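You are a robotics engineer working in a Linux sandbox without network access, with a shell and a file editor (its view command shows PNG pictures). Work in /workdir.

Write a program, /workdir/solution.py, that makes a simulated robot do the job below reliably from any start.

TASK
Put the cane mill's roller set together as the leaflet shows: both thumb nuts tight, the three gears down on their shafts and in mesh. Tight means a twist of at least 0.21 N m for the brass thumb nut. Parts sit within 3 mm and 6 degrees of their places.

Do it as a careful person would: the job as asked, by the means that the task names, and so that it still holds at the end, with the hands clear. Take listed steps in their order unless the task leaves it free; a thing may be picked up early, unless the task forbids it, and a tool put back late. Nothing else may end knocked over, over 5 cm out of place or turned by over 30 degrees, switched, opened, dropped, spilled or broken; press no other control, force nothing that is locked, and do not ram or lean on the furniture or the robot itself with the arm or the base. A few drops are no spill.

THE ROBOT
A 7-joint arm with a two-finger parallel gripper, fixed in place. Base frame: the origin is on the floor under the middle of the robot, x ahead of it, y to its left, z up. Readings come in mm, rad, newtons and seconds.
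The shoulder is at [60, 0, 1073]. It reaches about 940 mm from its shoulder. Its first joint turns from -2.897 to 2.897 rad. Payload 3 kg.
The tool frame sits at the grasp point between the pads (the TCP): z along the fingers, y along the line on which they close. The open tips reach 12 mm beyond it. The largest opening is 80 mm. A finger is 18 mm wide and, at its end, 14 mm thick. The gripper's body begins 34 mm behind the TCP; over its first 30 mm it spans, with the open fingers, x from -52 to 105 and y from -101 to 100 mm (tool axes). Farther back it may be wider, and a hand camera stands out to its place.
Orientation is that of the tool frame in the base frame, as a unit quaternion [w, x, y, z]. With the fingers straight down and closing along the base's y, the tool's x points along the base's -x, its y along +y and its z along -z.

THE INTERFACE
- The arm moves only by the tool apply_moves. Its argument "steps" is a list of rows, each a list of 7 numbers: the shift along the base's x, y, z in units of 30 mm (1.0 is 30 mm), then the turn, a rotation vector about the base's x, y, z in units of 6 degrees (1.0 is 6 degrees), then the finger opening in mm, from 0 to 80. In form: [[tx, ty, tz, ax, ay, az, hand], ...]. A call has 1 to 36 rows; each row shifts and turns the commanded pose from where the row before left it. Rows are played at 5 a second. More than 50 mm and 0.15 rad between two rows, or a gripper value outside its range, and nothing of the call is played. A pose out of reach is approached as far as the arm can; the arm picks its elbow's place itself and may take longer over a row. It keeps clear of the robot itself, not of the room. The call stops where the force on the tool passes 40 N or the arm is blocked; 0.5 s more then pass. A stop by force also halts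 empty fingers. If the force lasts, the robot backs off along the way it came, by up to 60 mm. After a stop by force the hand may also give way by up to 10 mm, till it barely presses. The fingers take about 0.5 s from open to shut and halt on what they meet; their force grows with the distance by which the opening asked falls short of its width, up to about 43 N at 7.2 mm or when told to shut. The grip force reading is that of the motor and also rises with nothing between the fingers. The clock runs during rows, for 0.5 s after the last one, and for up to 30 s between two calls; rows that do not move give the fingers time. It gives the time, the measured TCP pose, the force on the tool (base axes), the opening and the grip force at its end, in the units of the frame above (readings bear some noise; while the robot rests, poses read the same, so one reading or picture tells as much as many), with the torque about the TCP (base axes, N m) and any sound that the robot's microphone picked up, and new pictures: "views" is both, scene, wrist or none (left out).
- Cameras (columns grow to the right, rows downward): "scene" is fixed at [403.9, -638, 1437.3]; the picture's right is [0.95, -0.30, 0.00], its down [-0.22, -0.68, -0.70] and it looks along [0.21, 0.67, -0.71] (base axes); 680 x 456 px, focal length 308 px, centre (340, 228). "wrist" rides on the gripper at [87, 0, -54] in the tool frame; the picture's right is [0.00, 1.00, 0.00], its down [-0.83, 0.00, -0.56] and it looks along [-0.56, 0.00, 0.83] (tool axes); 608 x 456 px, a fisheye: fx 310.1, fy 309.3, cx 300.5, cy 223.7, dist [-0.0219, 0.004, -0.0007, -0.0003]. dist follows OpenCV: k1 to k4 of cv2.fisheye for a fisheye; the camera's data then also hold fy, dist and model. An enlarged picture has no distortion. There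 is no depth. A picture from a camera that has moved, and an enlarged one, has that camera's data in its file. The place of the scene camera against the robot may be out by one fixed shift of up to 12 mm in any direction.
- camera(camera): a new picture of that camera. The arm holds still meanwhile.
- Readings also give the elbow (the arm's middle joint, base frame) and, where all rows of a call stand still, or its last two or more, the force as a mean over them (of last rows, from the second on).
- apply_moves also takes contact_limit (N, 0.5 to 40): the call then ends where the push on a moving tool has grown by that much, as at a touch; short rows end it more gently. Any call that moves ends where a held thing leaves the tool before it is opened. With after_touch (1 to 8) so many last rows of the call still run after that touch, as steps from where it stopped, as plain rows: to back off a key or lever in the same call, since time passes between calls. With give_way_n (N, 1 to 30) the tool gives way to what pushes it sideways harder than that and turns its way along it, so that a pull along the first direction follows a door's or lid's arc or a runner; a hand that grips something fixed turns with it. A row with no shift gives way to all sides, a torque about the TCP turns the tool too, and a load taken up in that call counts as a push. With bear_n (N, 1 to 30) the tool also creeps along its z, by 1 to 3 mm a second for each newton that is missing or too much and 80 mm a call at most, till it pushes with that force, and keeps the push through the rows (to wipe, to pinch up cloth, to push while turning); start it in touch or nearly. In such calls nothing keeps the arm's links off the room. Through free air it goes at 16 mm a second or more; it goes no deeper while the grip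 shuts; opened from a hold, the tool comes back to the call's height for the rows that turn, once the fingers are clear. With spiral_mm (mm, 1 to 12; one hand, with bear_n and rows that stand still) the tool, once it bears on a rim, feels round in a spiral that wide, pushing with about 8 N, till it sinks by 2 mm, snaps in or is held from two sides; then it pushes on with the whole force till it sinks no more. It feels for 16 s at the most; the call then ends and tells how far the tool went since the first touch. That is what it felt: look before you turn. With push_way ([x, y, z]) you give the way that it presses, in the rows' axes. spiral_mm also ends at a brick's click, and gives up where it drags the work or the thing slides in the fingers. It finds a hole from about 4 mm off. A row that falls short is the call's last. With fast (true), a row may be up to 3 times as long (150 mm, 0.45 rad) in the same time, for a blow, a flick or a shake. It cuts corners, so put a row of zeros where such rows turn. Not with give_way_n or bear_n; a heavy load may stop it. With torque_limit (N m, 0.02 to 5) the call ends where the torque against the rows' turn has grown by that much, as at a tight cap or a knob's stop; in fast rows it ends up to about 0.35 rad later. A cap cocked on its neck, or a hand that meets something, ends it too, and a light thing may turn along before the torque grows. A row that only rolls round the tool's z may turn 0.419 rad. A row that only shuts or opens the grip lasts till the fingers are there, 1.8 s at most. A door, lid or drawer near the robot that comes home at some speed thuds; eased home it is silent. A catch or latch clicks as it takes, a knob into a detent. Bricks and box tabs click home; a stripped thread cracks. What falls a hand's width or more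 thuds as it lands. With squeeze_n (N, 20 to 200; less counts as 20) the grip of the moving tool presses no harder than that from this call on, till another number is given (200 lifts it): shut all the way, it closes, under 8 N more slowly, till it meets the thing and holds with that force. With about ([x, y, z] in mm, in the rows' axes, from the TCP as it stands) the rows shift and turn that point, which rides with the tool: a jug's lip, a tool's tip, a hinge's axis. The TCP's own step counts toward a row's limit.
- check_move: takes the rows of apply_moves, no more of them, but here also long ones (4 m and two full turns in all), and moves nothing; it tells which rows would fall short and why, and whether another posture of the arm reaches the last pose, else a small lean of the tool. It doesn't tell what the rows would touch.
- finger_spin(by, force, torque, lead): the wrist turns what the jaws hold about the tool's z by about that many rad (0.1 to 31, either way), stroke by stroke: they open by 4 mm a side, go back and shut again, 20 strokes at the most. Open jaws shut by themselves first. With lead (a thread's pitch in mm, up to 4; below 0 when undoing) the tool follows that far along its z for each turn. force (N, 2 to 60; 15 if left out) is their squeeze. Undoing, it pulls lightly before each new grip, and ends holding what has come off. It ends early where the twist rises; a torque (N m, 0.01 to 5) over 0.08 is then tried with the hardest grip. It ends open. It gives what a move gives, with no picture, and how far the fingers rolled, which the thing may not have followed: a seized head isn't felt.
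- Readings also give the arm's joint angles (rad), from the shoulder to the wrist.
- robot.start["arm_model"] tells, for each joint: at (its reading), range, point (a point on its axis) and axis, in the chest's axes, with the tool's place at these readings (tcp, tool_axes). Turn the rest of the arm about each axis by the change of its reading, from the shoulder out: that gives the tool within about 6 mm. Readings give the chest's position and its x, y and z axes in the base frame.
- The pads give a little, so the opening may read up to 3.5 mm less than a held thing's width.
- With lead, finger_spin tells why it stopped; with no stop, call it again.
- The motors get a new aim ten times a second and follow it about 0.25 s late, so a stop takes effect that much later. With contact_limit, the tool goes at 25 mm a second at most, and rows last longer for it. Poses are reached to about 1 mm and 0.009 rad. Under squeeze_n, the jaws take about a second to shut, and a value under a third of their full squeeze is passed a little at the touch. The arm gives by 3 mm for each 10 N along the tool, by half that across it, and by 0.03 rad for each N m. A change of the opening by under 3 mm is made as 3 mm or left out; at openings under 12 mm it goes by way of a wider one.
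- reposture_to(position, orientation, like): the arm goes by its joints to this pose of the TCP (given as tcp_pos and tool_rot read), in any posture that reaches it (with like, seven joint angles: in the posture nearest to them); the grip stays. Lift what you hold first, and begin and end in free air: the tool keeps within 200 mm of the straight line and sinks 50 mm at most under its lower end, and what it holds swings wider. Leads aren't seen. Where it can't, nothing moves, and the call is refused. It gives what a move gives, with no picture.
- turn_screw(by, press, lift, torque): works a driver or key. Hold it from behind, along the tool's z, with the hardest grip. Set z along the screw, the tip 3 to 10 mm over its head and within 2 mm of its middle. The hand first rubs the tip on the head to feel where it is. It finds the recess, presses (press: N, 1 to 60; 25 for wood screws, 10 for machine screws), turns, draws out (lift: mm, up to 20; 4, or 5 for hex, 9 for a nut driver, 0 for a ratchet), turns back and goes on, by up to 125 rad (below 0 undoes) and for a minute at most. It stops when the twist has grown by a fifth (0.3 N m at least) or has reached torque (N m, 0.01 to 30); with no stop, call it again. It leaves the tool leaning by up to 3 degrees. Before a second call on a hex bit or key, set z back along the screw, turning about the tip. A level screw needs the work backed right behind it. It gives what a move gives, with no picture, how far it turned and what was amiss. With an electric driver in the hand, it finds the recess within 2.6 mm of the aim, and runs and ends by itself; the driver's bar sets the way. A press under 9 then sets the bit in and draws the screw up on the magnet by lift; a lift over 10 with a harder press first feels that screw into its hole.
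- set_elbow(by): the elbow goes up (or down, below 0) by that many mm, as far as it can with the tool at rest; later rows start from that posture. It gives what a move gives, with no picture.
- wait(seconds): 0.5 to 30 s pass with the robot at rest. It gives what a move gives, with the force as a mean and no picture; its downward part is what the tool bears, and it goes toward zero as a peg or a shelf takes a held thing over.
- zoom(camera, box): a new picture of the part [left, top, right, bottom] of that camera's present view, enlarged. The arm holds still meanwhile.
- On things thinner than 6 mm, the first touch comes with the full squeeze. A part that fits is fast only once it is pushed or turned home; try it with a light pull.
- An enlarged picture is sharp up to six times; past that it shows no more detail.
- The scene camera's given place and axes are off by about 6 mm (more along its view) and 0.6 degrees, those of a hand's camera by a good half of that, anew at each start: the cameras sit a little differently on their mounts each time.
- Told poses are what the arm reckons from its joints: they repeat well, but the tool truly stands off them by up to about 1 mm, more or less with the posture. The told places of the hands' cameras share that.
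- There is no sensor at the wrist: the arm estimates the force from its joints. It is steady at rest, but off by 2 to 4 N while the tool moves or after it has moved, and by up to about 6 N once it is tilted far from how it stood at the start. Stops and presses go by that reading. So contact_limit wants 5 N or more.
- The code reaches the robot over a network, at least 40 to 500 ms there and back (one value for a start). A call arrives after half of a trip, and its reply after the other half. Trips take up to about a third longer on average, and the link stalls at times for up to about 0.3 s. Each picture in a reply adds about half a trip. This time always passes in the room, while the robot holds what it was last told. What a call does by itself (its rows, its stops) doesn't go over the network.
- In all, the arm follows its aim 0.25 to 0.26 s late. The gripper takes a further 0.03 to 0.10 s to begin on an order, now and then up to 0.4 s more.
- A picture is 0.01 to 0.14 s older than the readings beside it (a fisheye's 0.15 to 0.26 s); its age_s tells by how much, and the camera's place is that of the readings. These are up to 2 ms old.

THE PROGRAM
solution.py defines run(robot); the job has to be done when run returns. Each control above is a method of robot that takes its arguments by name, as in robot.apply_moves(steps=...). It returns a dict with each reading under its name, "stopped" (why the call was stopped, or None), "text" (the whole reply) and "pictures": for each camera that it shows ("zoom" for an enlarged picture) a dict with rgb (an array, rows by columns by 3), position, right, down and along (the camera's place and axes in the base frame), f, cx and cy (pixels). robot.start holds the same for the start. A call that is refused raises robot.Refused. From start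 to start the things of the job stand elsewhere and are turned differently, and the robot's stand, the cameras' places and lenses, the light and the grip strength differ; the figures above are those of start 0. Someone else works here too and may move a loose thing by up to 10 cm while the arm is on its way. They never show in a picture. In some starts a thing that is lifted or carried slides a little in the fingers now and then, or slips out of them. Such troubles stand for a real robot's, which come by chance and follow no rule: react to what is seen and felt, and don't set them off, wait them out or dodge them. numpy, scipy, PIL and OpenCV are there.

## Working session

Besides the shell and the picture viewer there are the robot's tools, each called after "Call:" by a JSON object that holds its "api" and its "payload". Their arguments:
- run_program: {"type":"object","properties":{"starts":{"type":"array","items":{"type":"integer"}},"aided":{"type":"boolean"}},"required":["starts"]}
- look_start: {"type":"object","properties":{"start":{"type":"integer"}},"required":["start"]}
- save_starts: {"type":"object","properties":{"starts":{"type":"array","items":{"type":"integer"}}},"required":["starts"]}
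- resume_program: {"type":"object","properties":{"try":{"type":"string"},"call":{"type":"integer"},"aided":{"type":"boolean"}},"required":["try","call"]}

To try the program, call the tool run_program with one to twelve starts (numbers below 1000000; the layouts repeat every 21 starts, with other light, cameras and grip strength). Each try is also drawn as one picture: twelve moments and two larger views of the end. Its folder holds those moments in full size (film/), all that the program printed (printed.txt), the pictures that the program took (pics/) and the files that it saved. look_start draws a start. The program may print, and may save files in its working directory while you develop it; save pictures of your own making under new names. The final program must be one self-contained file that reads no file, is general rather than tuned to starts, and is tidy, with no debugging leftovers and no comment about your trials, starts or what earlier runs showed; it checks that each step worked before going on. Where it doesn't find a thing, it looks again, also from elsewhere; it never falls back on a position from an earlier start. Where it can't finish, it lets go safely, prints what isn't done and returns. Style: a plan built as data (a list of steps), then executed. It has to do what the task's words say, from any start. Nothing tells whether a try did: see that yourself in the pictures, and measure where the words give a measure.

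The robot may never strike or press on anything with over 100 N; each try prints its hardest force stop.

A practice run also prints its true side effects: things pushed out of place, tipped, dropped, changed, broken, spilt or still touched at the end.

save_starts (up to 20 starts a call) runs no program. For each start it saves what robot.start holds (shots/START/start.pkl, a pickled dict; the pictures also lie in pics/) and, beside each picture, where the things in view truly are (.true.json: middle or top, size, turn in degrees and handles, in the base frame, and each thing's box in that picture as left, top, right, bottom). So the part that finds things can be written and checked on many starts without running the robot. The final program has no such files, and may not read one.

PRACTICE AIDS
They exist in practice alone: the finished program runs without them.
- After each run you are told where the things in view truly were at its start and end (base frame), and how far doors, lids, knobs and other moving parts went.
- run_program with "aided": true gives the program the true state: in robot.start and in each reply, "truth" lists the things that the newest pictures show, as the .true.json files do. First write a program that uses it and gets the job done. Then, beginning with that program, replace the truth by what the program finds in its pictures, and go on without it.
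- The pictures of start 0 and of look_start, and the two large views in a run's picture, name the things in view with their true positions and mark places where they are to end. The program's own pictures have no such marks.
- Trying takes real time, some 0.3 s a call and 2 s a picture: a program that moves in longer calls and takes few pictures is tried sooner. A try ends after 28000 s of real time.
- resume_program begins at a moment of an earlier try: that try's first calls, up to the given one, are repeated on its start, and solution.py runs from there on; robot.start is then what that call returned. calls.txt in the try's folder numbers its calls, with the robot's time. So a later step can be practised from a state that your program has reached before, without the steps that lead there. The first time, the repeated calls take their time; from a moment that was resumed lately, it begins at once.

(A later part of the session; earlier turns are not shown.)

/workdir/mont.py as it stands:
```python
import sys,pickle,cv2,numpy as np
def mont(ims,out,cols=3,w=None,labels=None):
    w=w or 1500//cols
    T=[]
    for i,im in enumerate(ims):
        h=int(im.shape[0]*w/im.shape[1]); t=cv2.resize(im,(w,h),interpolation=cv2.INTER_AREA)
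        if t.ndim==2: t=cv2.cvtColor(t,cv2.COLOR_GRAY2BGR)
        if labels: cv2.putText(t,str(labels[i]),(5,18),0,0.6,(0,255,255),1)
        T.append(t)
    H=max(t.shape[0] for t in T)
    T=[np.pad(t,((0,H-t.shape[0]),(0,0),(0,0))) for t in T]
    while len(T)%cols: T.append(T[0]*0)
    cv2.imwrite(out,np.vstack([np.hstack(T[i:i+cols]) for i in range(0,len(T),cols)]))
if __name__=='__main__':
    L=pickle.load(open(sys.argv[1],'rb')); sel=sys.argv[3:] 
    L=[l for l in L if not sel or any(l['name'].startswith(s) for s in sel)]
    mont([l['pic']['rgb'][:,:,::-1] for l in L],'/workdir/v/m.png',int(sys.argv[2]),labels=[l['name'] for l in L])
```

```bash
cd /workdir && cat src/80_fitter.py; cat x_dev.py x_log.py x_toss.py x_drop.py
```

```text
# ---------------------------------------------------------------- fitting the parts

SEATED = 3.5
NUT_DROP, NUT_TWIST = 1.25 * STROKE / (2 * np.pi), 0.23
TAPS = [1.2 * level(angle * DEG) for angle in (0, 180, 90, 270, 45, 225)]
STRADDLE = 20.0
ATTEMPTS = 8


class Fitter:
    """Carries out the steps of the plan."""

    def __init__(self, robot):
        self.arm = Arm(robot)
        self.scene = Scene(self.arm)
        self.hand = Hand(self.scene)

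    def carry_out(self, step):
        """After a trouble the step is begun again, after every second one with a fresh grip."""
        self.scene.unwind()
        for attempt in range(ATTEMPTS):
            try:
                if attempt:
                    self.hand.recover()
                if attempt % 2 == 0 and self.scene.held:
                    self.hand.set_down()
                return step.action(self, step)
            except Trouble as trouble:
                print(f'{step.name}: {trouble}')
        raise Trouble(f'{step.name} did not work out')

    def leave(self):
        """Sets down what is still in the fingers and takes the hand clear."""
        scene, arm = self.scene, self.arm
        if arm.hand == 0:
            self.hand.recover()
        if scene.held:
            self.hand.set_down()
        if scene.frame is not None:
            scene.travel(arm.station(arm.bearing(scene.frame[:3, 3]), 450, scene.level + 330), opening=80)

    # Finding the places

    def fitted_on(self, step, shapes):
        """The index of the fitted part of those kinds that is nearest to the step's seat."""
        fitted = self.scene.fitted
        return min((k for k in range(len(fitted)) if fitted[k][0] in shapes), key=lambda k: apart(fitted[k][1], step.seat))

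    def remeasure(self, index, middle, half):
        """Measures a fitted part again from a view of the spot at that height on it; gives its pose."""
        scene = self.scene
        shape, where = scene.fitted[index]
        view = self.arm.look(carry(scene.frame @ where, middle * UP), half)
        blockers = scene.assembly()[:index + 1] + scene.assembly()[index + 2:] + scene.in_hand(view.tool)
        match = locate(shape, scene.frame @ levelled(where), [view], 6, np.pi, blockers=blockers)
        if match.share > 0.55 and match.count > 20:
            scene.fitted[index] = shape, inverse(scene.frame) @ match.pose
        return scene.frame @ scene.fitted[index][1]

    def goals(self, step):
        """The poses in which a part would do on its seat."""
        seat = self.scene.frame @ step.seat
        if step.shape in GEARS:
            square = self.scene.frame @ self.scene.fitted[self.fitted_on(step, ROLLERS)][1]
            seat = flat(*square[:2, 3], seat[2, 3], heading(square[:3, 0]))
        if step.shape is BUSH:
            seat = shifted(seat, BUSH_BODY * UP)
        if step.shape is NUT:
            return [(0, pose(seat[:3, 3], (self.hand.wound(seat[:3, 3], WOUND_UP) @ self.scene.held.pose)[:3, :3]))]
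        return [(0, seat @ turned) for turned in all_round(1 if step.shape is PLATE else 4 if step.shape in GEARS else 36)]

    def goal_for(self, step):
        """The goal and the opening to let go with; None if the part has to be taken in another grip."""
        hold = self.scene.held.pose
        askew = (step.shape in (NUT, BUSH) and lean_of(hold) > 3 * DEG
                 or step.shape is NUT and np.linalg.norm(hold[:2, 3]) > 1.5)
        if self.hand.grip.lasting and not askew:
            return choose_goal(self.scene, self.goals(step), self.hand.grip.width)
        return None

    def fetch(self, step):
        """Takes a part and brings it within sight of its seat; gives its goal and the opening to let go with."""
        scene, hand = self.scene, self.hand
        for _ in range(4):
            if not scene.held:
                hand.take(step.shape, scene.frame @ step.seat)
            choice = self.goal_for(step)
            if choice:
                mark = carry(scene.frame, (*step.seat[:2, 3], ROLLER_FOOT + ROLLER_LENGTH))
                scene.follow_frame(hand.tool_for(choice[0]), mark if step.shape in (BUSH, *GEARS) else None)
                if step.shape in (BUSH, *GEARS):
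                    self.remeasure(self.fitted_on(step, ROLLERS), ROLLER_LENGTH - 7, 18)
                if step.shape is SMALL_GEAR:
                    self.remeasure(self.fitted_on(step, [LARGE_GEAR]), GEAR_THICK, 42)
                hand.measure()
                choice = self.goal_for(step)
            if choice:
                return choice
            hand.set_down()
        raise Trouble(f'no grip on the {step.shape.name} reaches its seat')

    # Feeling the way in

    def bring(self, goal, height):
        self.scene.travel(self.hand.tool_for(goal, height))
        self.line_up(goal, height)

    def line_up(self, goal, height):
        """Makes up for how the part has slid in the fingers on its way to a height over its goal."""
        for _ in range(2):
            if self.hand.measure() < 0.4:
                break
            self.arm.reach(self.hand.tool_for(goal, height))

    def feel_in(self, goal, depth, spiral):
        """Lowers the part to a height over its goal.  Where it catches, it taps round, then feels in a spiral."""
        arm, hand = self.arm, self.hand
        height = hand.lower(goal, depth - SEATED)
        for count, aside in enumerate(TAPS):
            if height < depth + SEATED:
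                return
            hand.lower(shifted(goal, aside), height + 2)
            if count % 3 == 0 and hand.measure() > 0.8:
                arm.go(hand.tool_for(shifted(goal, aside), hand.height_over(goal)), contact_limit=10)
            height = hand.lower(shifted(goal, aside), depth - SEATED, limit=6.5 + count)
        if height > depth + SEATED:
            hand.lower(goal, height + 1)
            arm.play([arm.aim] * 2, bear_n=spiral, spiral_mm=2.5, push_way=[0, 0, -1])
            height = hand.lower(goal, depth - SEATED)
        if height > depth + SEATED:
            raise Trouble(f'the {self.scene.held.shape.name} caught {height:.0f} mm over its seat')

    def confirm(self, step, goal, part):
        """Looks at a part that was let go on its seat, and counts it as fitted if it is down there."""
        scene, shape = self.scene, step.shape
        view = self.arm.look(carry(goal, shape.middle), shape.size + 12)
        blockers, play = scene.things(but=part), 3 * DEG if shape in (*ROLLERS, PLATE) else 0.001
        starts = [goal @ pose(axes=turn(way)) for way in square_grid(play, 1.5 * DEG)]
        guess, _ = best_of(shape, [view], starts, np.outer(np.arange(-2, 36), UP), 1.5, blockers)
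        match = fit(shape, guess, [view], (0.2, 0.2, 3, play, play, 0.1), 2.5, blockers)
        if merit(shape, match, [view], blockers) < 0.42 or apart(match.pose, goal) > 4:
            raise Trouble(f'the {shape.name} does not show on its seat')
        part.pose = match.pose
        if (match.pose - goal)[2, 3] > SEATED:
            raise Trouble(f'the {shape.name} is not down on its seat')
        scene.loose.remove(part)
        yaw = heading((goal if shape is PLATE else match.pose)[:3, 0])
        scene.fitted.append((shape, inverse(scene.frame) @ flat(*goal[:3, 3], yaw)))

    def finish(self, step, goal, opening):
        if self.hand.lower(goal, -9, limit=8) < -6.5:
            raise Trouble(f'the {step.shape.name} found nothing to rest on')
        self.confirm(step, goal, self.hand.let_go(opening))

    # The actions

    def take_stock(self, step):
        scene = self.scene
        views = scene.find_frame()
        scene.find_corner(views)
        scene.find_leaflet(views)
        scene.calibrate()
        scene.find_corner(views)
        views += scene.survey(*SURVEYS[0][1])
        scene.find_leaflet(views)
        scene.take_stock(views, scene.frame[:3, 3], 680)
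        scene.find_trays(views)

    def stand_roller(self, step):
        goal, opening = self.fetch(step)
        alone = not self.scene.fitted
        self.bring(goal, 45 if alone else ROLLER_LENGTH + 15)
        if self.hand.lower(goal, 17, limit=9, stride=5) > 21:
            raise Trouble('the roller met something on its way down')
        self.line_up(goal, 17)
        self.feel_in(goal, 0, spiral=10)
        self.finish(step, goal, opening)

    def lay_plate(self, step):
        goal, opening = self.fetch(step)
        self.bring(goal, 40)
        self.feel_in(goal, 0, spiral=8)
        self.finish(step, goal, opening)

    def thread_bush(self, step):
        """Slides a bush down its shaft as far as it goes lightly, and lets it go there."""
        goal, opening = self.fetch(step)
        shaft = self.scene.frame @ self.scene.fitted[self.fitted_on(step, ROLLERS)][1]
        over_shaft = pose((*shaft[:2, 3], goal[2, 3]), goal[:3, :3])
        self.bring(over_shaft, 33)
        self.feel_in(over_shaft, 16, spiral=6)
        self.hand.sink(over_shaft, 4)
        self.hand.sink(goal, -4.5)
        return self.hand.let_go(opening, BUSH_HEIGHT + 4)

    def press_bush(self, step):
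        """Presses a bush home with the fingertips on its flange, one to each side of the shaft."""
        scene, arm = self.scene, self.arm
        seat = scene.frame @ step.seat
        down = [part for part in scene.loose if part.shape is BUSH and np.linalg.norm((part.pose - seat)[:3, 3]) < SEATED]
        part = down[0] if down else self.thread_bush(step)
        tips = carry(pose(axes=arm.aim[:3, :3]), (-np.clip(100 * arm.aim[2, 0], -PAD_HALF, PAD_HALF), 0, FINGERTIP))
        home = pose(seat[:3, 3] + BUSH_HEIGHT * UP - tips, arm.aim[:3, :3])
        arm.reach(shifted(home, max(part.pose[2, 3] - seat[2, 3] + 4, 10) * UP), opening=STRADDLE, stride=10)
        for push in (10, 20, 28):
            arm.go(shifted(home, -12 * UP), stride=0.9, contact_limit=push)
            height = (arm.tool - home)[2, 3]
            if height < 2.8:
                break
        part.pose = shifted(seat, (height - 1) * UP)
        arm.reach(shifted(home, HOVER * UP), stride=15)
        if height > SEATED + 1:
            raise Trouble('the bush does not go home')
        self.confirm(step, seat, part)

    def mesh_gear(self, step):
        scene, hand = self.scene, self.hand
        goal, opening = self.fetch(step)
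        self.bring(goal, 25)
        if step.shape is SMALL_GEAR:
            hand.lower(goal, 20)
            self.feel_in(goal, 13, spiral=8)
            driver = scene.fitted[self.fitted_on(step, [LARGE_GEAR])][1]
            yaw = heading(scene.frame[:3, 0]) - heading(driver[:3, 0]) * LARGE_GEAR.teeth / SMALL_GEAR.teeth
            if hand.height_over(goal) > 10.5:
                goal = goal @ spun(wrap(yaw - heading(goal[:3, 0]), 2 * np.pi / SMALL_GEAR.teeth))
                self.arm.go(hand.tool_for(goal, 13.5))
        self.feel_in(goal, 0, spiral=10)
        self.finish(step, goal, opening)

    def start_nut(self, step):
        """Sets a nut on its stud and gives it a first turn; gives the place of its foot once the thread has taken it."""
        scene, arm, hand = self.scene, self.arm, self.hand
        goal, _ = self.fetch(step)
        self.bring(goal, 12)
        height = hand.lower(goal, -2, stride=1.2)
        if not 2 < height < 9:
            raise Trouble('the nut did not meet its stud')
        arm.go(shifted(arm.aim, -UP))
        arm.roll(STROKE, NUT_DROP)
        if not hand.held_fast():
            raise Trouble('the thread did not take the nut')
        arm.set_opening(NUT_OPENING)
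        scene.held = None
        scene.fitted.append((NUT, step.seat))
        return goal[:3, 3] + (height - NUT_DROP) * UP

    def run_down(self, step, foot):
        """Turns a nut that stands between the open fingers till it has twice borne the twist; tells whether it has."""
        hand, borne = self.hand, 0
        seat = (self.scene.frame @ step.seat)[2, 3]
        for height in np.arange(max(foot[2] - seat, 0), -7 * NUT_DROP, -NUT_DROP):
            self.arm.wind(hand.wound(np.r_[foot[:2], seat + max(height, 0)], WOUND_UP))
            borne += height <= 0 and hand.resists(NUT_TWIST)
            hand.stroke(np.clip(height, 0, NUT_DROP))
            if borne == 2:
                return True
        return False

    def nut_on(self, step):
        """Looks at a nut on its stud from two sides; gives the place of its foot."""
        scene, views = self.scene, []
        seat = scene.frame @ step.seat
        for twist in (-85 * DEG, 95 * DEG):
            scene.travel(backed(self.hand.wound(seat[:3, 3], twist), HOVER), NUT_OPENING)
            views.append(self.arm.look(carry(seat, NUT.middle), 40))
        blockers = scene.assembly()[:-1]
        match = locate(NUT, seat, views, 14, freedom=ANY_LEVEL, blockers=blockers, heights=(0, 2, 4, 6))
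        if merit(NUT, match, views, blockers) < 0.42:
            scene.follow_frame(self.arm.aim)
            raise Trouble('the nut does not show on its stud')
        return match.pose[:3, 3]

    def screw_nut(self, step):
        """Runs a nut down till it bears the twist and is seen to sit on the plate."""
        scene, arm = self.scene, self.arm
        firm = scene.fitted[-1][1] is not step.seat and self.run_down(step, self.start_nut(step))
        for _ in range(3):
            foot = self.nut_on(step)
            if firm and foot[2] < (scene.frame @ step.seat)[2, 3] + 2.5:
                return
            tool = self.hand.wound(foot, 95 * DEG)
            arm.reach(backed(tool, CLOSE_UP))
            arm.go(tool, stride=8, contact_limit=10)
            firm = self.run_down(step, foot)
        if not firm:
            scene.fitted.pop()
            scene.loose.append(Part(NUT, pose(foot)))
        raise Trouble('the nut does not come tight')


# ---------------------------------------------------------------- the plan

Step = namedtuple('Step', 'name action shape seat', defaults=(None, None))
GEAR_FOOT = ROLLER_FOOT + ROUND_TOP

PLAN = [
    Step('find the frame and the parts', Fitter.take_stock),
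    Step('large roller', Fitter.stand_roller, LARGE_ROLLER, flat(*SHAFTS[0], ROLLER_FOOT)),
    Step('first small roller', Fitter.stand_roller, SMALL_ROLLER, flat(*SHAFTS[1], ROLLER_FOOT)),
    Step('second small roller', Fitter.stand_roller, SMALL_ROLLER, flat(*SHAFTS[2], ROLLER_FOOT)),
    Step('bearing plate', Fitter.lay_plate, PLATE, flat(0, 0, POST_TOP)),
    Step('first thumb nut', Fitter.screw_nut, NUT, flat(*POSTS[0], POST_TOP + PLATE_THICK)),
    Step('second thumb nut', Fitter.screw_nut, NUT, flat(*POSTS[1], POST_TOP + PLATE_THICK)),
    Step('bush of the large roller', Fitter.press_bush, BUSH, flat(*SHAFTS[0], POST_TOP)),
    Step('bush of the first small roller', Fitter.press_bush, BUSH, flat(*SHAFTS[1], POST_TOP)),
    Step('bush of the second small roller', Fitter.press_bush, BUSH, flat(*SHAFTS[2], POST_TOP)),
    Step('large gear', Fitter.mesh_gear, LARGE_GEAR, flat(*SHAFTS[0], GEAR_FOOT)),
    Step('first small gear', Fitter.mesh_gear, SMALL_GEAR, flat(*SHAFTS[1], GEAR_FOOT)),
    Step('second small gear', Fitter.mesh_gear, SMALL_GEAR, flat(*SHAFTS[2], GEAR_FOOT)),
]


def run(robot):
    fitter, left = Fitter(robot), list(PLAN)
    try:
        while left:
            fitter.carry_out(left[0])
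            left.pop(0)
    except (Trouble, robot.Refused) as trouble:
        print(f'Stopped: {trouble}')
    try:
        fitter.leave()
    except (Trouble, robot.Refused) as trouble:
        print(f'The hand could not be taken clear: {trouble}')
    print('Not done: ' + ', '.join(step.name for step in left) if left else 'The roller set is assembled.')


# ---- dev only
import pickle
np.set_printoptions(precision=2, suppress=True, linewidth=170)
LOG = []
_run = run
_zoom = Arm.zoom
def _logged_zoom(self, box):
    v = _zoom(self, box)
    v.index = len(LOG)
    LOG.append(dict(jpg=cv2.imencode('.jpg', v.rgb, [1, 97])[1], f=v.focal, c=v.centre + .5, tool=v.tool, opening=self.opening, mount=self.mount.copy(), fits=[], clock=self.reply['clock']))
    return v
Arm.zoom = _logged_zoom
_fit = fit
def fit(shape, start, views, *a, **k):
    m = _fit(shape, start, views, *a, **k)
    for v in views:
        if hasattr(v, 'index'): LOG[v.index]['fits'].append((shape.name, m.pose, m.share, start))
    return m
def show(w): return '[%.2f %.2f %.2f] yaw %.1f tilt %.1f' % (*w[:3, 3], heading(w[:3, 0]) / DEG, tilt(w) / DEG)
def dump(): pickle.dump(LOG, open('log.pkl', 'wb'))
def run(robot):
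    try: go(robot)
    finally: dump()
def resumed(robot):
    if 'arm_model' not in robot.start or 'wrist' not in robot.start.get('pictures',{}):
        r=robot.camera(camera='wrist'); d=dict(robot.start); d.update(r); d.setdefault('arm_model',dict(point=[0,[60,0,0]])); d.setdefault('chest position',[0,0,1073]); robot.start=d
# ---- dev logging
import time, traceback, resource
_LINES = []
def say(*a):
    _LINES.append(' '.join(str(x) for x in a))
def dump():
    pickle.dump(LOG, open('log.pkl', 'wb')); open('log.txt', 'w').write('\n'.join(_LINES) + '\n')
def _wrap(cls, name, after=None):
    f = getattr(cls, name)
    def g(self, *a, **k):
        arm = self if isinstance(self, Arm) else self.arm
        try: r = f(self, *a, **k)
        except Trouble as e:
            
            if not hasattr(e, 'told'): say('t%d v%d' % (arm.reply['clock'], len(LOG) - 1), name, 'TROUBLE', e, _ms(2))
            e.told = 1; raise
        txt = after(self, r, *a, **k) if after else ''
        if txt is not None: say('t%d v%d' % (arm.reply['clock'], len(LOG) - 1), name, txt)
        return r
    setattr(cls, name, g)
def _st(arm): return '%s F%s op%.1f g%.0f %s' % (arm.tool[:3, 3], arm.force, arm.opening, arm.reply['finger_force'], arm.reply.get('sound') or '')
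def _play(self, r, poses, **k):
    if r or k or self.reply.get('sound'): return '%s %s %s' % (k, _st(self) + (' M%s' % np.array(self.reply['moment']) if 'torque_limit' in k else ''), (r or '')[:90] if 'changed by as much' not in (r or '') else 'TOUCH')
_wrap(Arm, 'play', _play)
_merit = merit
_M = []
def merit(shape, match, views, blockers, **k):
    r = _merit(shape, match, views, blockers, **k); _M.append('%.2f' % r); return r
def _ms(n):
    r = ','.join(_M[-n:]); del _M[:]; return 'm' + r
_wrap(Hand, 'sight', lambda s, r, p, v, w: '%s %s %s' % (p.shape.name, show(p.pose), _ms(1 if p.shape is PLATE else 2)))
_wrap(Hand, 'approach', lambda s, r, *a: 'lean%.0f tw%.0f d%.0f lasting %s op%.0f' % (lean_of(r[1]) / DEG, s.arm.attitude(r[1])[2] / DEG, s.arm.stretch(r[1]), s.grip.lasting, s.arm.hand))
_wrap(Hand, 'measure', lambda s, r, *a: '%s slant %.1f moved %.2f %s' % (s.scene.held.pose[:3, 3], np.arctan2(-s.scene.held.pose[0, 2], -s.scene.held.pose[2, 2]) / DEG, r, _ms(2)))
_wrap(Hand, 'lower', lambda s, r, g, h, *a, **k: 'to %.1f: %s' % (h, (s.arm.tool @ s.scene.held.pose - g)[:3, 3]))
def _roll(s, r, a, adv=0):
    if a > 1 and s.hand == 0: return '%s F%s M%s op%.1f g%.0f miss %.1f %s' % (s.tool[:3, 3], s.force, np.array(s.reply['moment']), s.opening, s.reply['finger_force'], s.miss(s.aim)[1] / DEG, s.reply.get('sound') or '')
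_wrap(Hand, 'held_fast', lambda s, r: str(r))
_wrap(Arm, 'reposture', lambda s, r, t: str(s.reply['joint angles']) + str(s.miss(t)))
_wrap(Fitter, 'nut_on', lambda s, r, st: '%s %s' % (r - (s.scene.frame @ st.seat)[:3, 3], _ms(1)))
_KNOWN = ('clock','tcp_pos','tool_rot','contact_force','mean force','moment','opening','finger_force','joint angles','elbow','chest position','chest axes','taken','stops so far',"joints allow a turn about the tool's z of")
_read = Arm.read
def _logged_read(self, r):
    extra = [l for l in r.get('text', '').split('\n') if any(w in l for w in ('sound', 'hear', 'thud', 'click', 'crack', 'short', 'microph'))]
    if extra: say('t%d' % r['clock'], 'EXTRA', [l[:140] for l in extra], [k for k in r if k not in _KNOWN])
    return _read(self, r)
Arm.read = _logged_read
_wrap(Arm, 'roll', _roll); _wrap(Arm, 'stir', lambda s, r, m, rad: str(rad))
_wrap(Hand, 'resists', lambda s, r, *a: str(r))
_wrap(Hand, 'set_down'); _wrap(Hand, 'recover')
_wrap(Scene, 'follow_frame', lambda s, r, *a: '%s sh%.2f' % (show(s.frame), LOG[-1]['fits'][-1][2]))
_wrap(Scene, 'search', lambda s, r, sh, *a: '%s missing %d %s' % (sh.name, s.missing(sh), [show(p.pose) for p in s.loose if p.shape is sh]))
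_wrap(Fitter, 'remeasure', lambda s, r, i, *a: '%s sh%.2f' % (show(s.scene.fitted[i][1]), LOG[-1]['fits'][-1][2]))
_wrap(Fitter, 'confirm', lambda s, r, st, g, p: '%s tilt %.1f %s' % ((p.pose - g)[:3, 3], tilt(p.pose) / DEG, _ms(1)))
def _state(f):
    sc = f.scene
    return dict(mount=f.arm.mount.copy(), level=sc.level, frame=sc.frame, leaflet=sc.leaflet, corner=sc.corner, wall=sc.wall, shoulder=f.arm.shoulder, trays=[(a.name, b) for a, b in sc.trays], loose=[(p.shape.name, p.pose) for p in sc.loose], fitted=[(a.name, b) for a, b in sc.fitted])
_STATES = []
_CALLS = [0]
def _done(s, r, step):
    _STATES.append((step.name, _CALLS[0], _state(s))); pickle.dump(_STATES, open('states.pkl', 'wb'))
    dump(); return '===== %s done; call %d cpu %.0f rss %d dq %.0f' % (step.name, _CALLS[0], time.process_time(), resource.getrusage(0).ru_maxrss // 1024, (s.arm.reply['joint angles'][0] - s.arm.bearing(s.arm.tool[:3, 3])) / DEG) + (' missing %s' % {k.name: s.scene.missing(k) for k in STOCK if s.scene.missing(k)} if step.shape is None else '')
_wrap(Fitter, 'carry_out', _done)
def go(robot):
    for n in 'apply_moves zoom wait finger_spin camera reposture_to check_move set_elbow'.split():
        def counted(f):
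            def g(*a, **k):
                _CALLS[0] += 1; return f(*a, **k)
            return g
        setattr(robot, n, counted(getattr(robot, n)))
    try: _run(robot)
    except Exception:
        say(traceback.format_exc()); raise

# ---- dev: puts small parts into odd poses and practises righting them
import random
def _things(robot, shape):
    t = robot.camera(camera='scene').get('truth') or []
    if isinstance(t, dict): t = t.get('things') or [x for v in t.values() for x in (v.get('things', []) if isinstance(v, dict) else v if isinstance(v, list) else [])]
    return [x for x in t if isinstance(x, dict) and shape.name.split('thumb ')[-1] in x['name']]
_cg = choose_grip
_F = dict(only=False, pitch=None)
def choose_grip(scene, parts, seat, shunned):
    if _F['only']: parts = [p for p in parts if not hasattr(p, 'orig')] or parts
    return _cg(scene, parts, seat, shunned)
_go = grip_options
def grip_options(scene, part, seat, shunned):
    for cost, tool, w, g in _go(scene, part, seat, shunned):
        if _F['pitch'] and not part.lying: cost = 0.3 * abs(np.arcsin(g.tool[2, 0]) / DEG - _F['pitch'])
        yield cost, tool, w, g
_cgoal = choose_goal
def choose_goal(scene, goals, width):
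    r = _cgoal(scene, goals, width)
    if r: say('   goal tilt %.0f lift %.0f lean %.0f' % (tilt(r[0]) / DEG, carry(r[0], scene.held.shape.cloud)[:, 2].min() - scene.support(r[0][:3, 3]), lean_of(r[0] @ inverse(scene.held.pose)) / DEG))
    return r
_wrap(Hand, 'let_go', lambda s, r, *a: 'truth %s' % [(t['centre'], t['tilt']) for t in _things(s.arm.robot, r.shape) if np.linalg.norm(np.subtract(t['centre'], r.middle)) < 90])
def _new(robot, shape, sc):
    known = [p.middle for p in sc.loose if p.shape is shape and hasattr(p, 'orig')]
    return [t for t in _things(robot, shape) if all(np.linalg.norm(t['centre'] - k) > 14 for k in known)]
def _run(robot):
    random.seed(int(robot.start['tcp_pos'][0] * 10))
    f = Fitter(robot); sc, arm, hand = f.scene, f.arm, f.hand
    f.carry_out(PLAN[0]); t0 = time.time()
    kinds = [BUSH, NUT, SMALL_GEAR, BUSH, LARGE_GEAR, NUT]; k = random.randrange(6); lost = set(); tosses = 0
    while time.time() - t0 < 1700 and len(LOG) < 420 and len(lost) < 4:
        shape = kinds[k % 6]
        if shape in lost: k += 1; continue
        try:
            sc.unwind(); _F.update(only=False, pitch=40)
            for p in sc.loose: p.orig = 1
            hand.take(shape, sc.frame)
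            _F.update(only=True, pitch=None)
            trays = [w for _, w in sc.trays if arm.distance(w[:3, 3]) < 760]
            place = clear_spots(sc, 40)[0][1] if not trays or random.random() < 0.5 else carry(min(trays, key=lambda w: apart(w, arm.tool)), (random.uniform(-110, 110), random.uniform(-130, 0), 4))
            for h in (75, 90, 105, 130, 170, 220):
                c = [upright_tool(place + h * UP, arm.bearing(place) + y * DEG) @ spun(a * DEG, EY) for y in (0, 45, -45, 90, 135, 180, -90) for a in (-52, 52)]
                c = [t for t in c if t[2, 0] < 0 and awkwardness(arm, t @ spun(-np.sign(1) * 0.0, EY)) < 99 and sc.room(t, 50) > 8]
                if c: break
            if not c: hand.set_down(); k += 1; continue
            sc.travel(random.choice(c)); w = arm.tool @ sc.held.pose
            arm.set_opening(hand.grip.width + 14); arm.wait(2.0); sc.held = None
            arm.reach(shifted(arm.aim, 60 * UP))
            T = _new(robot, shape, sc); tosses += 1
            say('t%d' % arm.reply['clock'], 'TOSS', shape.name, show(w), '->', [(t['centre'], t['tilt']) for t in T])
            if len(T) == 1 and T[0]['tilt'] < 3 and T[0]['centre'][2] > 740:
                sc.loose.append(Part(shape, flat(*T[0]['centre'][:2], T[0]['centre'][2] - shape.middle[2]))); k += tosses % 3 == 0; continue
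        except Trouble as e:
            say('toss trouble', e); k += 1
            try:
                hand.recover()
                if sc.held: hand.set_down()
            except Trouble: lost.add(shape)
            continue
        k += 1
        _STATES.append(('toss', _CALLS[0], _state(f))); pickle.dump(_STATES, open('states.pkl', 'wb'))
        for attempt in range(4):
            try:
                if attempt: hand.recover()
                if not sc.held and not any(p.shape is shape and not hasattr(p, 'orig') for p in sc.loose):
                    if attempt > 1: raise Trouble('not found')
                    sc.search(shape, w[:3, 3])
                    if not any(p.shape is shape and not hasattr(p, 'orig') for p in sc.loose): raise Trouble('not found')
                for n in range(5):
                    if not sc.held: hand.take(shape, sc.frame)
                    good = hand.grip.lasting and lean_of(sc.held.pose) < (3 if shape in (NUT, BUSH) else 30) * DEG
                    hand.set_down()
                    if good: break
                T = _new(robot, shape, sc)
                say('RESULT', shape.name, good, 'takes', n + 1, 'attempt', attempt, [(t['centre'], t['tilt']) for t in T], 'state', len(_STATES) - 1); break
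            except Trouble as e: say('   attempt failed:', e)
        else:
            say('RESULT', shape.name, 'FAILED', [(t['centre'], t['tilt']) for t in _new(robot, shape, sc)], 'state', len(_STATES) - 1); lost.add(shape)
            try:
                hand.recover()
                if sc.held: hand.set_down()
            except Trouble: break
        dump()
    f.leave()

# ---- dev: practice of the recovery from drops
import random
_D = dict(left=None, scene=None, done=set(), step=None)
_play1 = Arm.play
def _dropping(self, poses, **k):
    sc = _D['scene']
    if sc and sc.held and self.hand == 0 and _D['left'] is not None and not k:
        prev = self.aim
        for i, p in enumerate(poses[:33]):
            _D['left'] -= np.linalg.norm((p - prev)[:3, 3]); prev = p
            if _D['left'] <= 0:
                _D['left'] = None; _D['done'].add(_D['step'])
                batch = (poses + [poses[-1]] * 2)[:i + 3]
                rows = self.rows(batch)
                for r in rows[i:]: r[6] = float(self.opening + 10)
                self.read(self.robot.apply_moves(steps=rows)); self.aim = self.tool
                w = p @ sc.held.pose
                say('t%d' % self.reply['clock'], 'DROP', sc.held.shape.name, show(w), 'over', carry(w, sc.held.shape.cloud)[:, 2].min() - sc.level, 'in frame', carry(inverse(sc.frame), w[:3, 3]))
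                self.set_opening(0); self.wait(2.0)
                r = self.robot.camera(camera='scene')
                say('   truth', [(t.get('name'), t.get('centre'), t.get('tilt')) for t in _things(r) if sc.held.shape.name.split()[-1] in str(t.get('name'))])
                return 'the held thing left the tool (test)'
    return _play1(self, poses, **k)
Arm.play = _dropping
_take = Hand.take
def _armed_take(self, shape, seat):
    _D['left'] = None; r = _take(self, shape, seat); _D['scene'] = self.scene
    if _D['step'] not in _D['done'] and _D['on']: _D['left'] = random.uniform(5, 330)
    return r
Hand.take = _armed_take
ATTEMPTS = 4
def _run(robot):
    random.seed(int(robot.start['tcp_pos'][0] * 10))
    f = Fitter(robot); fails = 0
    for step in PLAN:
        _D['step'] = step.name; _D['on'] = random.random() < (0.35 if step.shape in (*ROLLERS, PLATE) else 0.7)
        try: f.carry_out(step)
        except Trouble as e:
            say('FAILED', step.name); print('FAILED', step.name); fails += 1; dump()
            if f.scene.held: f.hand.set_down()
            if step.shape in (*ROLLERS, PLATE) or fails == 3: break
    f.leave()
_print = print
def print(*a):
    if 'FAILED' in a[0]: _print(*a)
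def _things(r):
    t = r.get('truth') or []
    if isinstance(t, dict): t = t.get('things') or [x for v in t.values() for x in (v.get('things', []) if isinstance(v, dict) else v if isinstance(v, list) else [])]
    return [x for x in t if isinstance(x, dict)]
```

```bash
cd /workdir; cat c46.py c47.py c13.py dev.py ik.py; ls runs | tail -40
```

```text
"offline: first search after each odd toss; prints the best true and best false candidate per rest"
from dev import *
import re,ast,time,dev
def cases(d):
    L=open(d+'/log.txt').read().split('\n'); out=[]
    for i,l in enumerate(L):
        m=re.match(r't(\d+) TOSS (.*?) \[(.*?)\] yaw.* -> (.*)',l)
        if not m: continue
        T=ast.literal_eval(m[4])
        if len(T)==1 and T[0][1]<3: continue
        r=next((x for x in L[i:] if x.startswith('RESULT')),None)
        if r and len(T)==1: out.append((int(m[1]),SHAPES[m[2]],np.array(m[3].split(),float),np.array(T[0][0],float),T[0][1],int(r.split()[-1])))
    return out
if __name__=='__main__':
  for s in sys.argv[1:]:
    d='runs/044_start'+s; V=loadlog(d)
    for t,sh,near,c,tl,k in cases(d):
        sc=state_scene(d,k); views=[v for v in V if v.l['clock']>t+1][:3]; things=sc.things(); out=[]; t0=time.process_time()
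        for rest in rests_of(sh):
            F=sightings(sh,rest,views,sc.spots(near,200,rest.step,things),10 if rest.rock else 4,things)
            F=[f for f in F if not any(overlap(f[1:],th) for th in things)]
            good=[f for f in F if np.linalg.norm(carry(f[2],sh.middle)-c)<5 and abs(tilt(f[2])/DEG-tl)<12]
            bad=[f for f in F if not any(f is g for g in good)]
            b=max(bad,key=lambda f:f[0],default=None)
            out.append('%s/%s'%('%.2f'%max(f[0] for f in good) if good else '-','%.2f%s'%(b[0],'*' if np.linalg.norm(carry(b[2],sh.middle)-c)<20 else '') if b and b[0]>0.2 else '-'))
        print(s,t,sh.name,'tilt',tl,'z%.0f'%c[2],'d%.0f'%np.linalg.norm((c-near)[:2]),' '.join('%-11s'%o for o in out),'%.0fs'%(time.process_time()-t0),flush=True)
from c46 import *
def crop(v,p,half,items,n=230):
    u=v.project(p); s=n/(2*v.scale(p)*half)
    M=np.array([[s,0,n/2-u[0]*s],[0,s,n/2-u[1]*s]])
    im=cv2.warpAffine((np.sqrt(v.rgb[:,:,::-1]/255.)*255).astype(np.uint8),M,(n,n),flags=cv2.INTER_CUBIC)
    for sh,w in items:
        E=edge_equations(sh,w,v,0.6,())
        if E is None: continue
        for P,miss in zip(E[0],E[2]):
            q=M@np.r_[v.project(P),1]; cv2.circle(im,(int(q[0]*8),int(q[1]*8)),9,(0,255,0) if abs(miss)<max(.45,E[3]) else (0,0,255),-1,cv2.LINE_AA,3)
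    return im
if __name__=='__main__':
  ims=[];lab=[]
  for a in sys.argv[1:]:
    s,tt=a.split(':'); d='runs/044_start'+s; V=loadlog(d)
    for t,sh,near,c,tl,k in cases(d):
        if t!=int(tt): continue
        sc=state_scene(d,k); views=[v for v in V if v.l['clock']>t+1][:3]
        P=[shifted(w,c-carry(w,sh.middle)) for w in tipped(sh,tl,0,36)]
        g,sco=best_of(sh,views,P,square_grid(2,1),1.5); m=locate(sh,g,views,3,np.pi,FREE,rock=5*DEG)
        print(a,sh.name,show(m.pose),'%.2f %.2f'%(sco,merit(sh,m,views,())),carry(m.pose,sh.middle)-c,[round(float(unit(v.eye-c)@m.pose[:3,2]),2) for v in views],'coarse %.2f'%scan(sh,views,[m.pose],np.zeros((1,3)),2.5)[0,0],'foot %.1f'%(carry(m.pose,sh.cloud)[:,2].min()-sc.level))
        for v in views: ims.append(crop(v,c,sh.size+10,[(sh,m.pose)])); lab.append(a)
  mont(ims,'v/m.png',6,230,lab)
from c7 import *
for s in map(int,sys.argv[1:]):
    S=survey(s); views=S['inner']+S['outer']; t0=time.time(); sc=fake_scene(S); sc.find_corner(S['inner']); sc.find_leaflet(views); sc.take_stock(views,sc.frame[:3,3],680); t1=time.time(); sc.find_trays(views)
    lt=[t for t in S['truth'] if t['name']=='leaflet']
    tr=[(sh.name[:4],round(min(np.linalg.norm(w[:2,3]-t['centre'][:2]) for t in S['truth'] if t['name']==sh.name))) for sh,w in sc.trays]
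    print(s,'missing',{k.name:sc.missing(k) for k in STOCK if sc.missing(k)},'bad',[(p.shape.name,round(err(S,p.shape,p.pose)),p.middle.round()) for p in sc.loose if err(S,p.shape,p.pose)>3.5],tr,'leaf',[round(np.linalg.norm(carry(sc.leaflet,(0,97,0))[:2]-t['centre'][:2])) for t in lt[:1]],'%.0f+%.0f'%(t1-t0,time.time()-t1),flush=True)
    pickle.dump(dict(loose=[(p.shape.name,p.pose) for p in sc.loose],trays=[(a.name,b) for a,b in sc.trays],leaflet=sc.leaflet,corner=sc.corner,wall=sc.wall,frame=sc.frame,shoulder=S['shoulder']),open('sc/%d.pkl'%s,'wb'))
import resource; print('rss MB',resource.getrusage(0).ru_maxrss//1024)
"dev helpers: load the library, draw overlays"
import glob,pickle,sys,os
src=''.join(open(f).read() for f in sorted(glob.glob('/workdir/src/[1-8]*.py')))
exec(compile(src,'lib','exec'))
from mont import mont
np.set_printoptions(precision=2,suppress=True,linewidth=170)
def oldview(l,mount):
    p=l['pic']; A=np.array([p['right'],p['down'],p['along']]).T; R=turn(turn_of(A@HAND_CAMERA[:3,:3].T))
    t=pose((np.array(p['position'])-R@HAND_CAMERA[:3,3]+l['p'])/2,R)
    v=View(p,np.zeros(6) if mount is None else mount,t,l.get('opening',80)); v.name=l['name']; return v
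def overlay(v,items,gain=True):
    im=(np.sqrt(v.rgb[:,:,::-1]/255.)*255).astype(np.uint8).copy()
    for k,(s,w) in enumerate(items):
        P,T=s.edges(w,v.eye); P=P[v.shows(P)]
        for u in v.project(P): cv2.circle(im,(int(u[0]*8),int(u[1]*8)),11,[(0,0,255),(255,0,0),(0,255,255),(255,0,255)][k%4],-1,cv2.LINE_AA,3)
    return im
def show(w): return '[%.2f %.2f %.2f] yaw %.1f tilt %.1f'%(*w[:3,3],heading(w[:3,0])/DEG,tilt(w)/DEG)
SHAPES={s.name:s for s in globals().values() if isinstance(s,Shape)}
def loadlog(d):
    out=[]
    for i,l in enumerate(pickle.load(open(d+'/log.pkl','rb'))):
        c=l['tool']@HAND_CAMERA
        v=View(dict(rgb=cv2.imdecode(l['jpg'],1),f=l['f'],cx=l['c'][0],cy=l['c'][1],position=c[:3,3]),l['mount'],l['tool'],l['opening'])
        v.l=l; v.name=str(i); out.append(v)
    return out
def oldsurvey(s):
    L=pickle.load(open('/workdir/runs/%s_start%d/log.pkl'%('008' if s<10 else '009',s),'rb'))
    T={}
    for l in L:
        for t in l['truth'] or []: T[(t['name'],tuple(np.round(np.array(t['centre'])/8)))]=t
    return [oldview(l,None) for l in L if l['name'][0]=='z'],list(T.values())
ALL=[s for s in range(20) if s!=12]
def survey(s):
    d='/workdir/runs/%s_start%d'%('019' if s in (1,8) or s>=10 else '018',s)
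    V=loadlog(d); S=pickle.load(open(d+'/survey.pkl','rb')); mount=S['mount'].copy()
    for v in V: v.mount=mount
    if '018' in d:
        c='/workdir/runs/018_start%d/recal.pkl'%s
        if not os.path.exists(c):
            cal=[v for v in V if v.l['opening']<60]; fing=cal[1:8:2][:4]; near=[v for v in cal if v not in fing]
            for v in fing: v.hand=[]
            mount[:]=0; m=fit_mount(S['frame'],near,fing); print(s,show(m.pose),m.share); pickle.dump((mount,levelled(m.pose)),open(c,'wb'))
        mount[:],S['frame']=pickle.load(open(c,'rb'))
    T={}
    for t in S['truth']:
        if not any(n==t['name'] and np.linalg.norm(np.subtract(t['centre'],x['centre']))<8 for (n,_),x in T.items()): T[(t['name'],len(T))]=t
    S['truth']=list(T.values()); S['inner']=[V[i] for i in S['inner']]; S['outer']=[V[i] for i in S['outer']]; S['all']=V; S['mount']=mount
    return S
def fake_scene(S):
    arm=Arm.__new__(Arm); arm.shoulder=S['shoulder']; arm.mount=S['mount']; sc=Scene(arm); sc.frame=S['frame']; sc.level=sc.frame[2,3]; sc.corner=S['corner']; sc.wall=S['wall']; return sc
def stored_scene(s):
    D=pickle.load(open('/workdir/sc/%d.pkl'%s,'rb')); sc=fake_scene(dict(D,mount=np.zeros(6))); sc.leaflet=D['leaflet']
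    sc.loose=[Part(SHAPES[n],w) for n,w in D['loose']]; sc.trays=[([t for t in TRAYS if t.name==n][0],w) for n,w in D['trays']]; return sc
def state_scene(d,k):
    D=pickle.load(open(d+'/states.pkl','rb'))[k][2]; sc=fake_scene(D); sc.leaflet=D['leaflet']; sc.level=D['level']
    sc.loose=[Part(SHAPES[n],w) for n,w in D['loose']]; sc.fitted=[(SHAPES[n],w) for n,w in D['fitted']]; sc.trays=[([t for t in TRAYS if t.name==n][0],w) for n,w in D['trays']]; return sc
from dev import *
def joints(sh,tool):
    "plain-posture wrist angles (q5,q6,q7 deg) and elbow"
    z=tool[:3,2]; p7=tool[:3,3]-207*z-sh; f=unit(p7)
    a,b=np.hypot(316,82.5),np.hypot(384,82.5)
    for _ in range(8):
        aside=unit(f-(f@z)*z); w=p7-88*aside; d=min(np.linalg.norm(w),a+b-1e-3); h=level(heading(w)); n=np.cross(UP,h)
        el=np.arctan2(w[2],w@h); beta=np.arccos((b*b+d*d-a*a)/(2*b*d))
        e=el-beta-np.arctan2(82.5,384); f=np.cos(e)*h+np.sin(e)*UP
    ax6=unit(np.cross(f,z))
    q5=np.arctan2(np.cross(n,ax6)@f,n@ax6); q6=np.arccos(f@z)
    x=-tool[:3,0]; q7=np.arctan2(np.cross(aside,x)@z,aside@x)
    return np.array([q5,q6,q7])/DEG
040_start213
040_start215
040_start216
040_start218
040_start220
040_start224
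040_start227
040_start228
040_start229
041_start310
041_start311
041_start312
041_start313
041_start314
041_start315
041_start316
041_start317
041_start318
041_start319
042_start311
043_start336
043_start337
043_start339
043_start340
043_start345
043_start349
043_start350
043_start351
043_start353
043_start356
044_start500
044_start501
044_start502
044_start503
044_start506
044_start507
044_start509
044_start510
044_start511
044_start514
```

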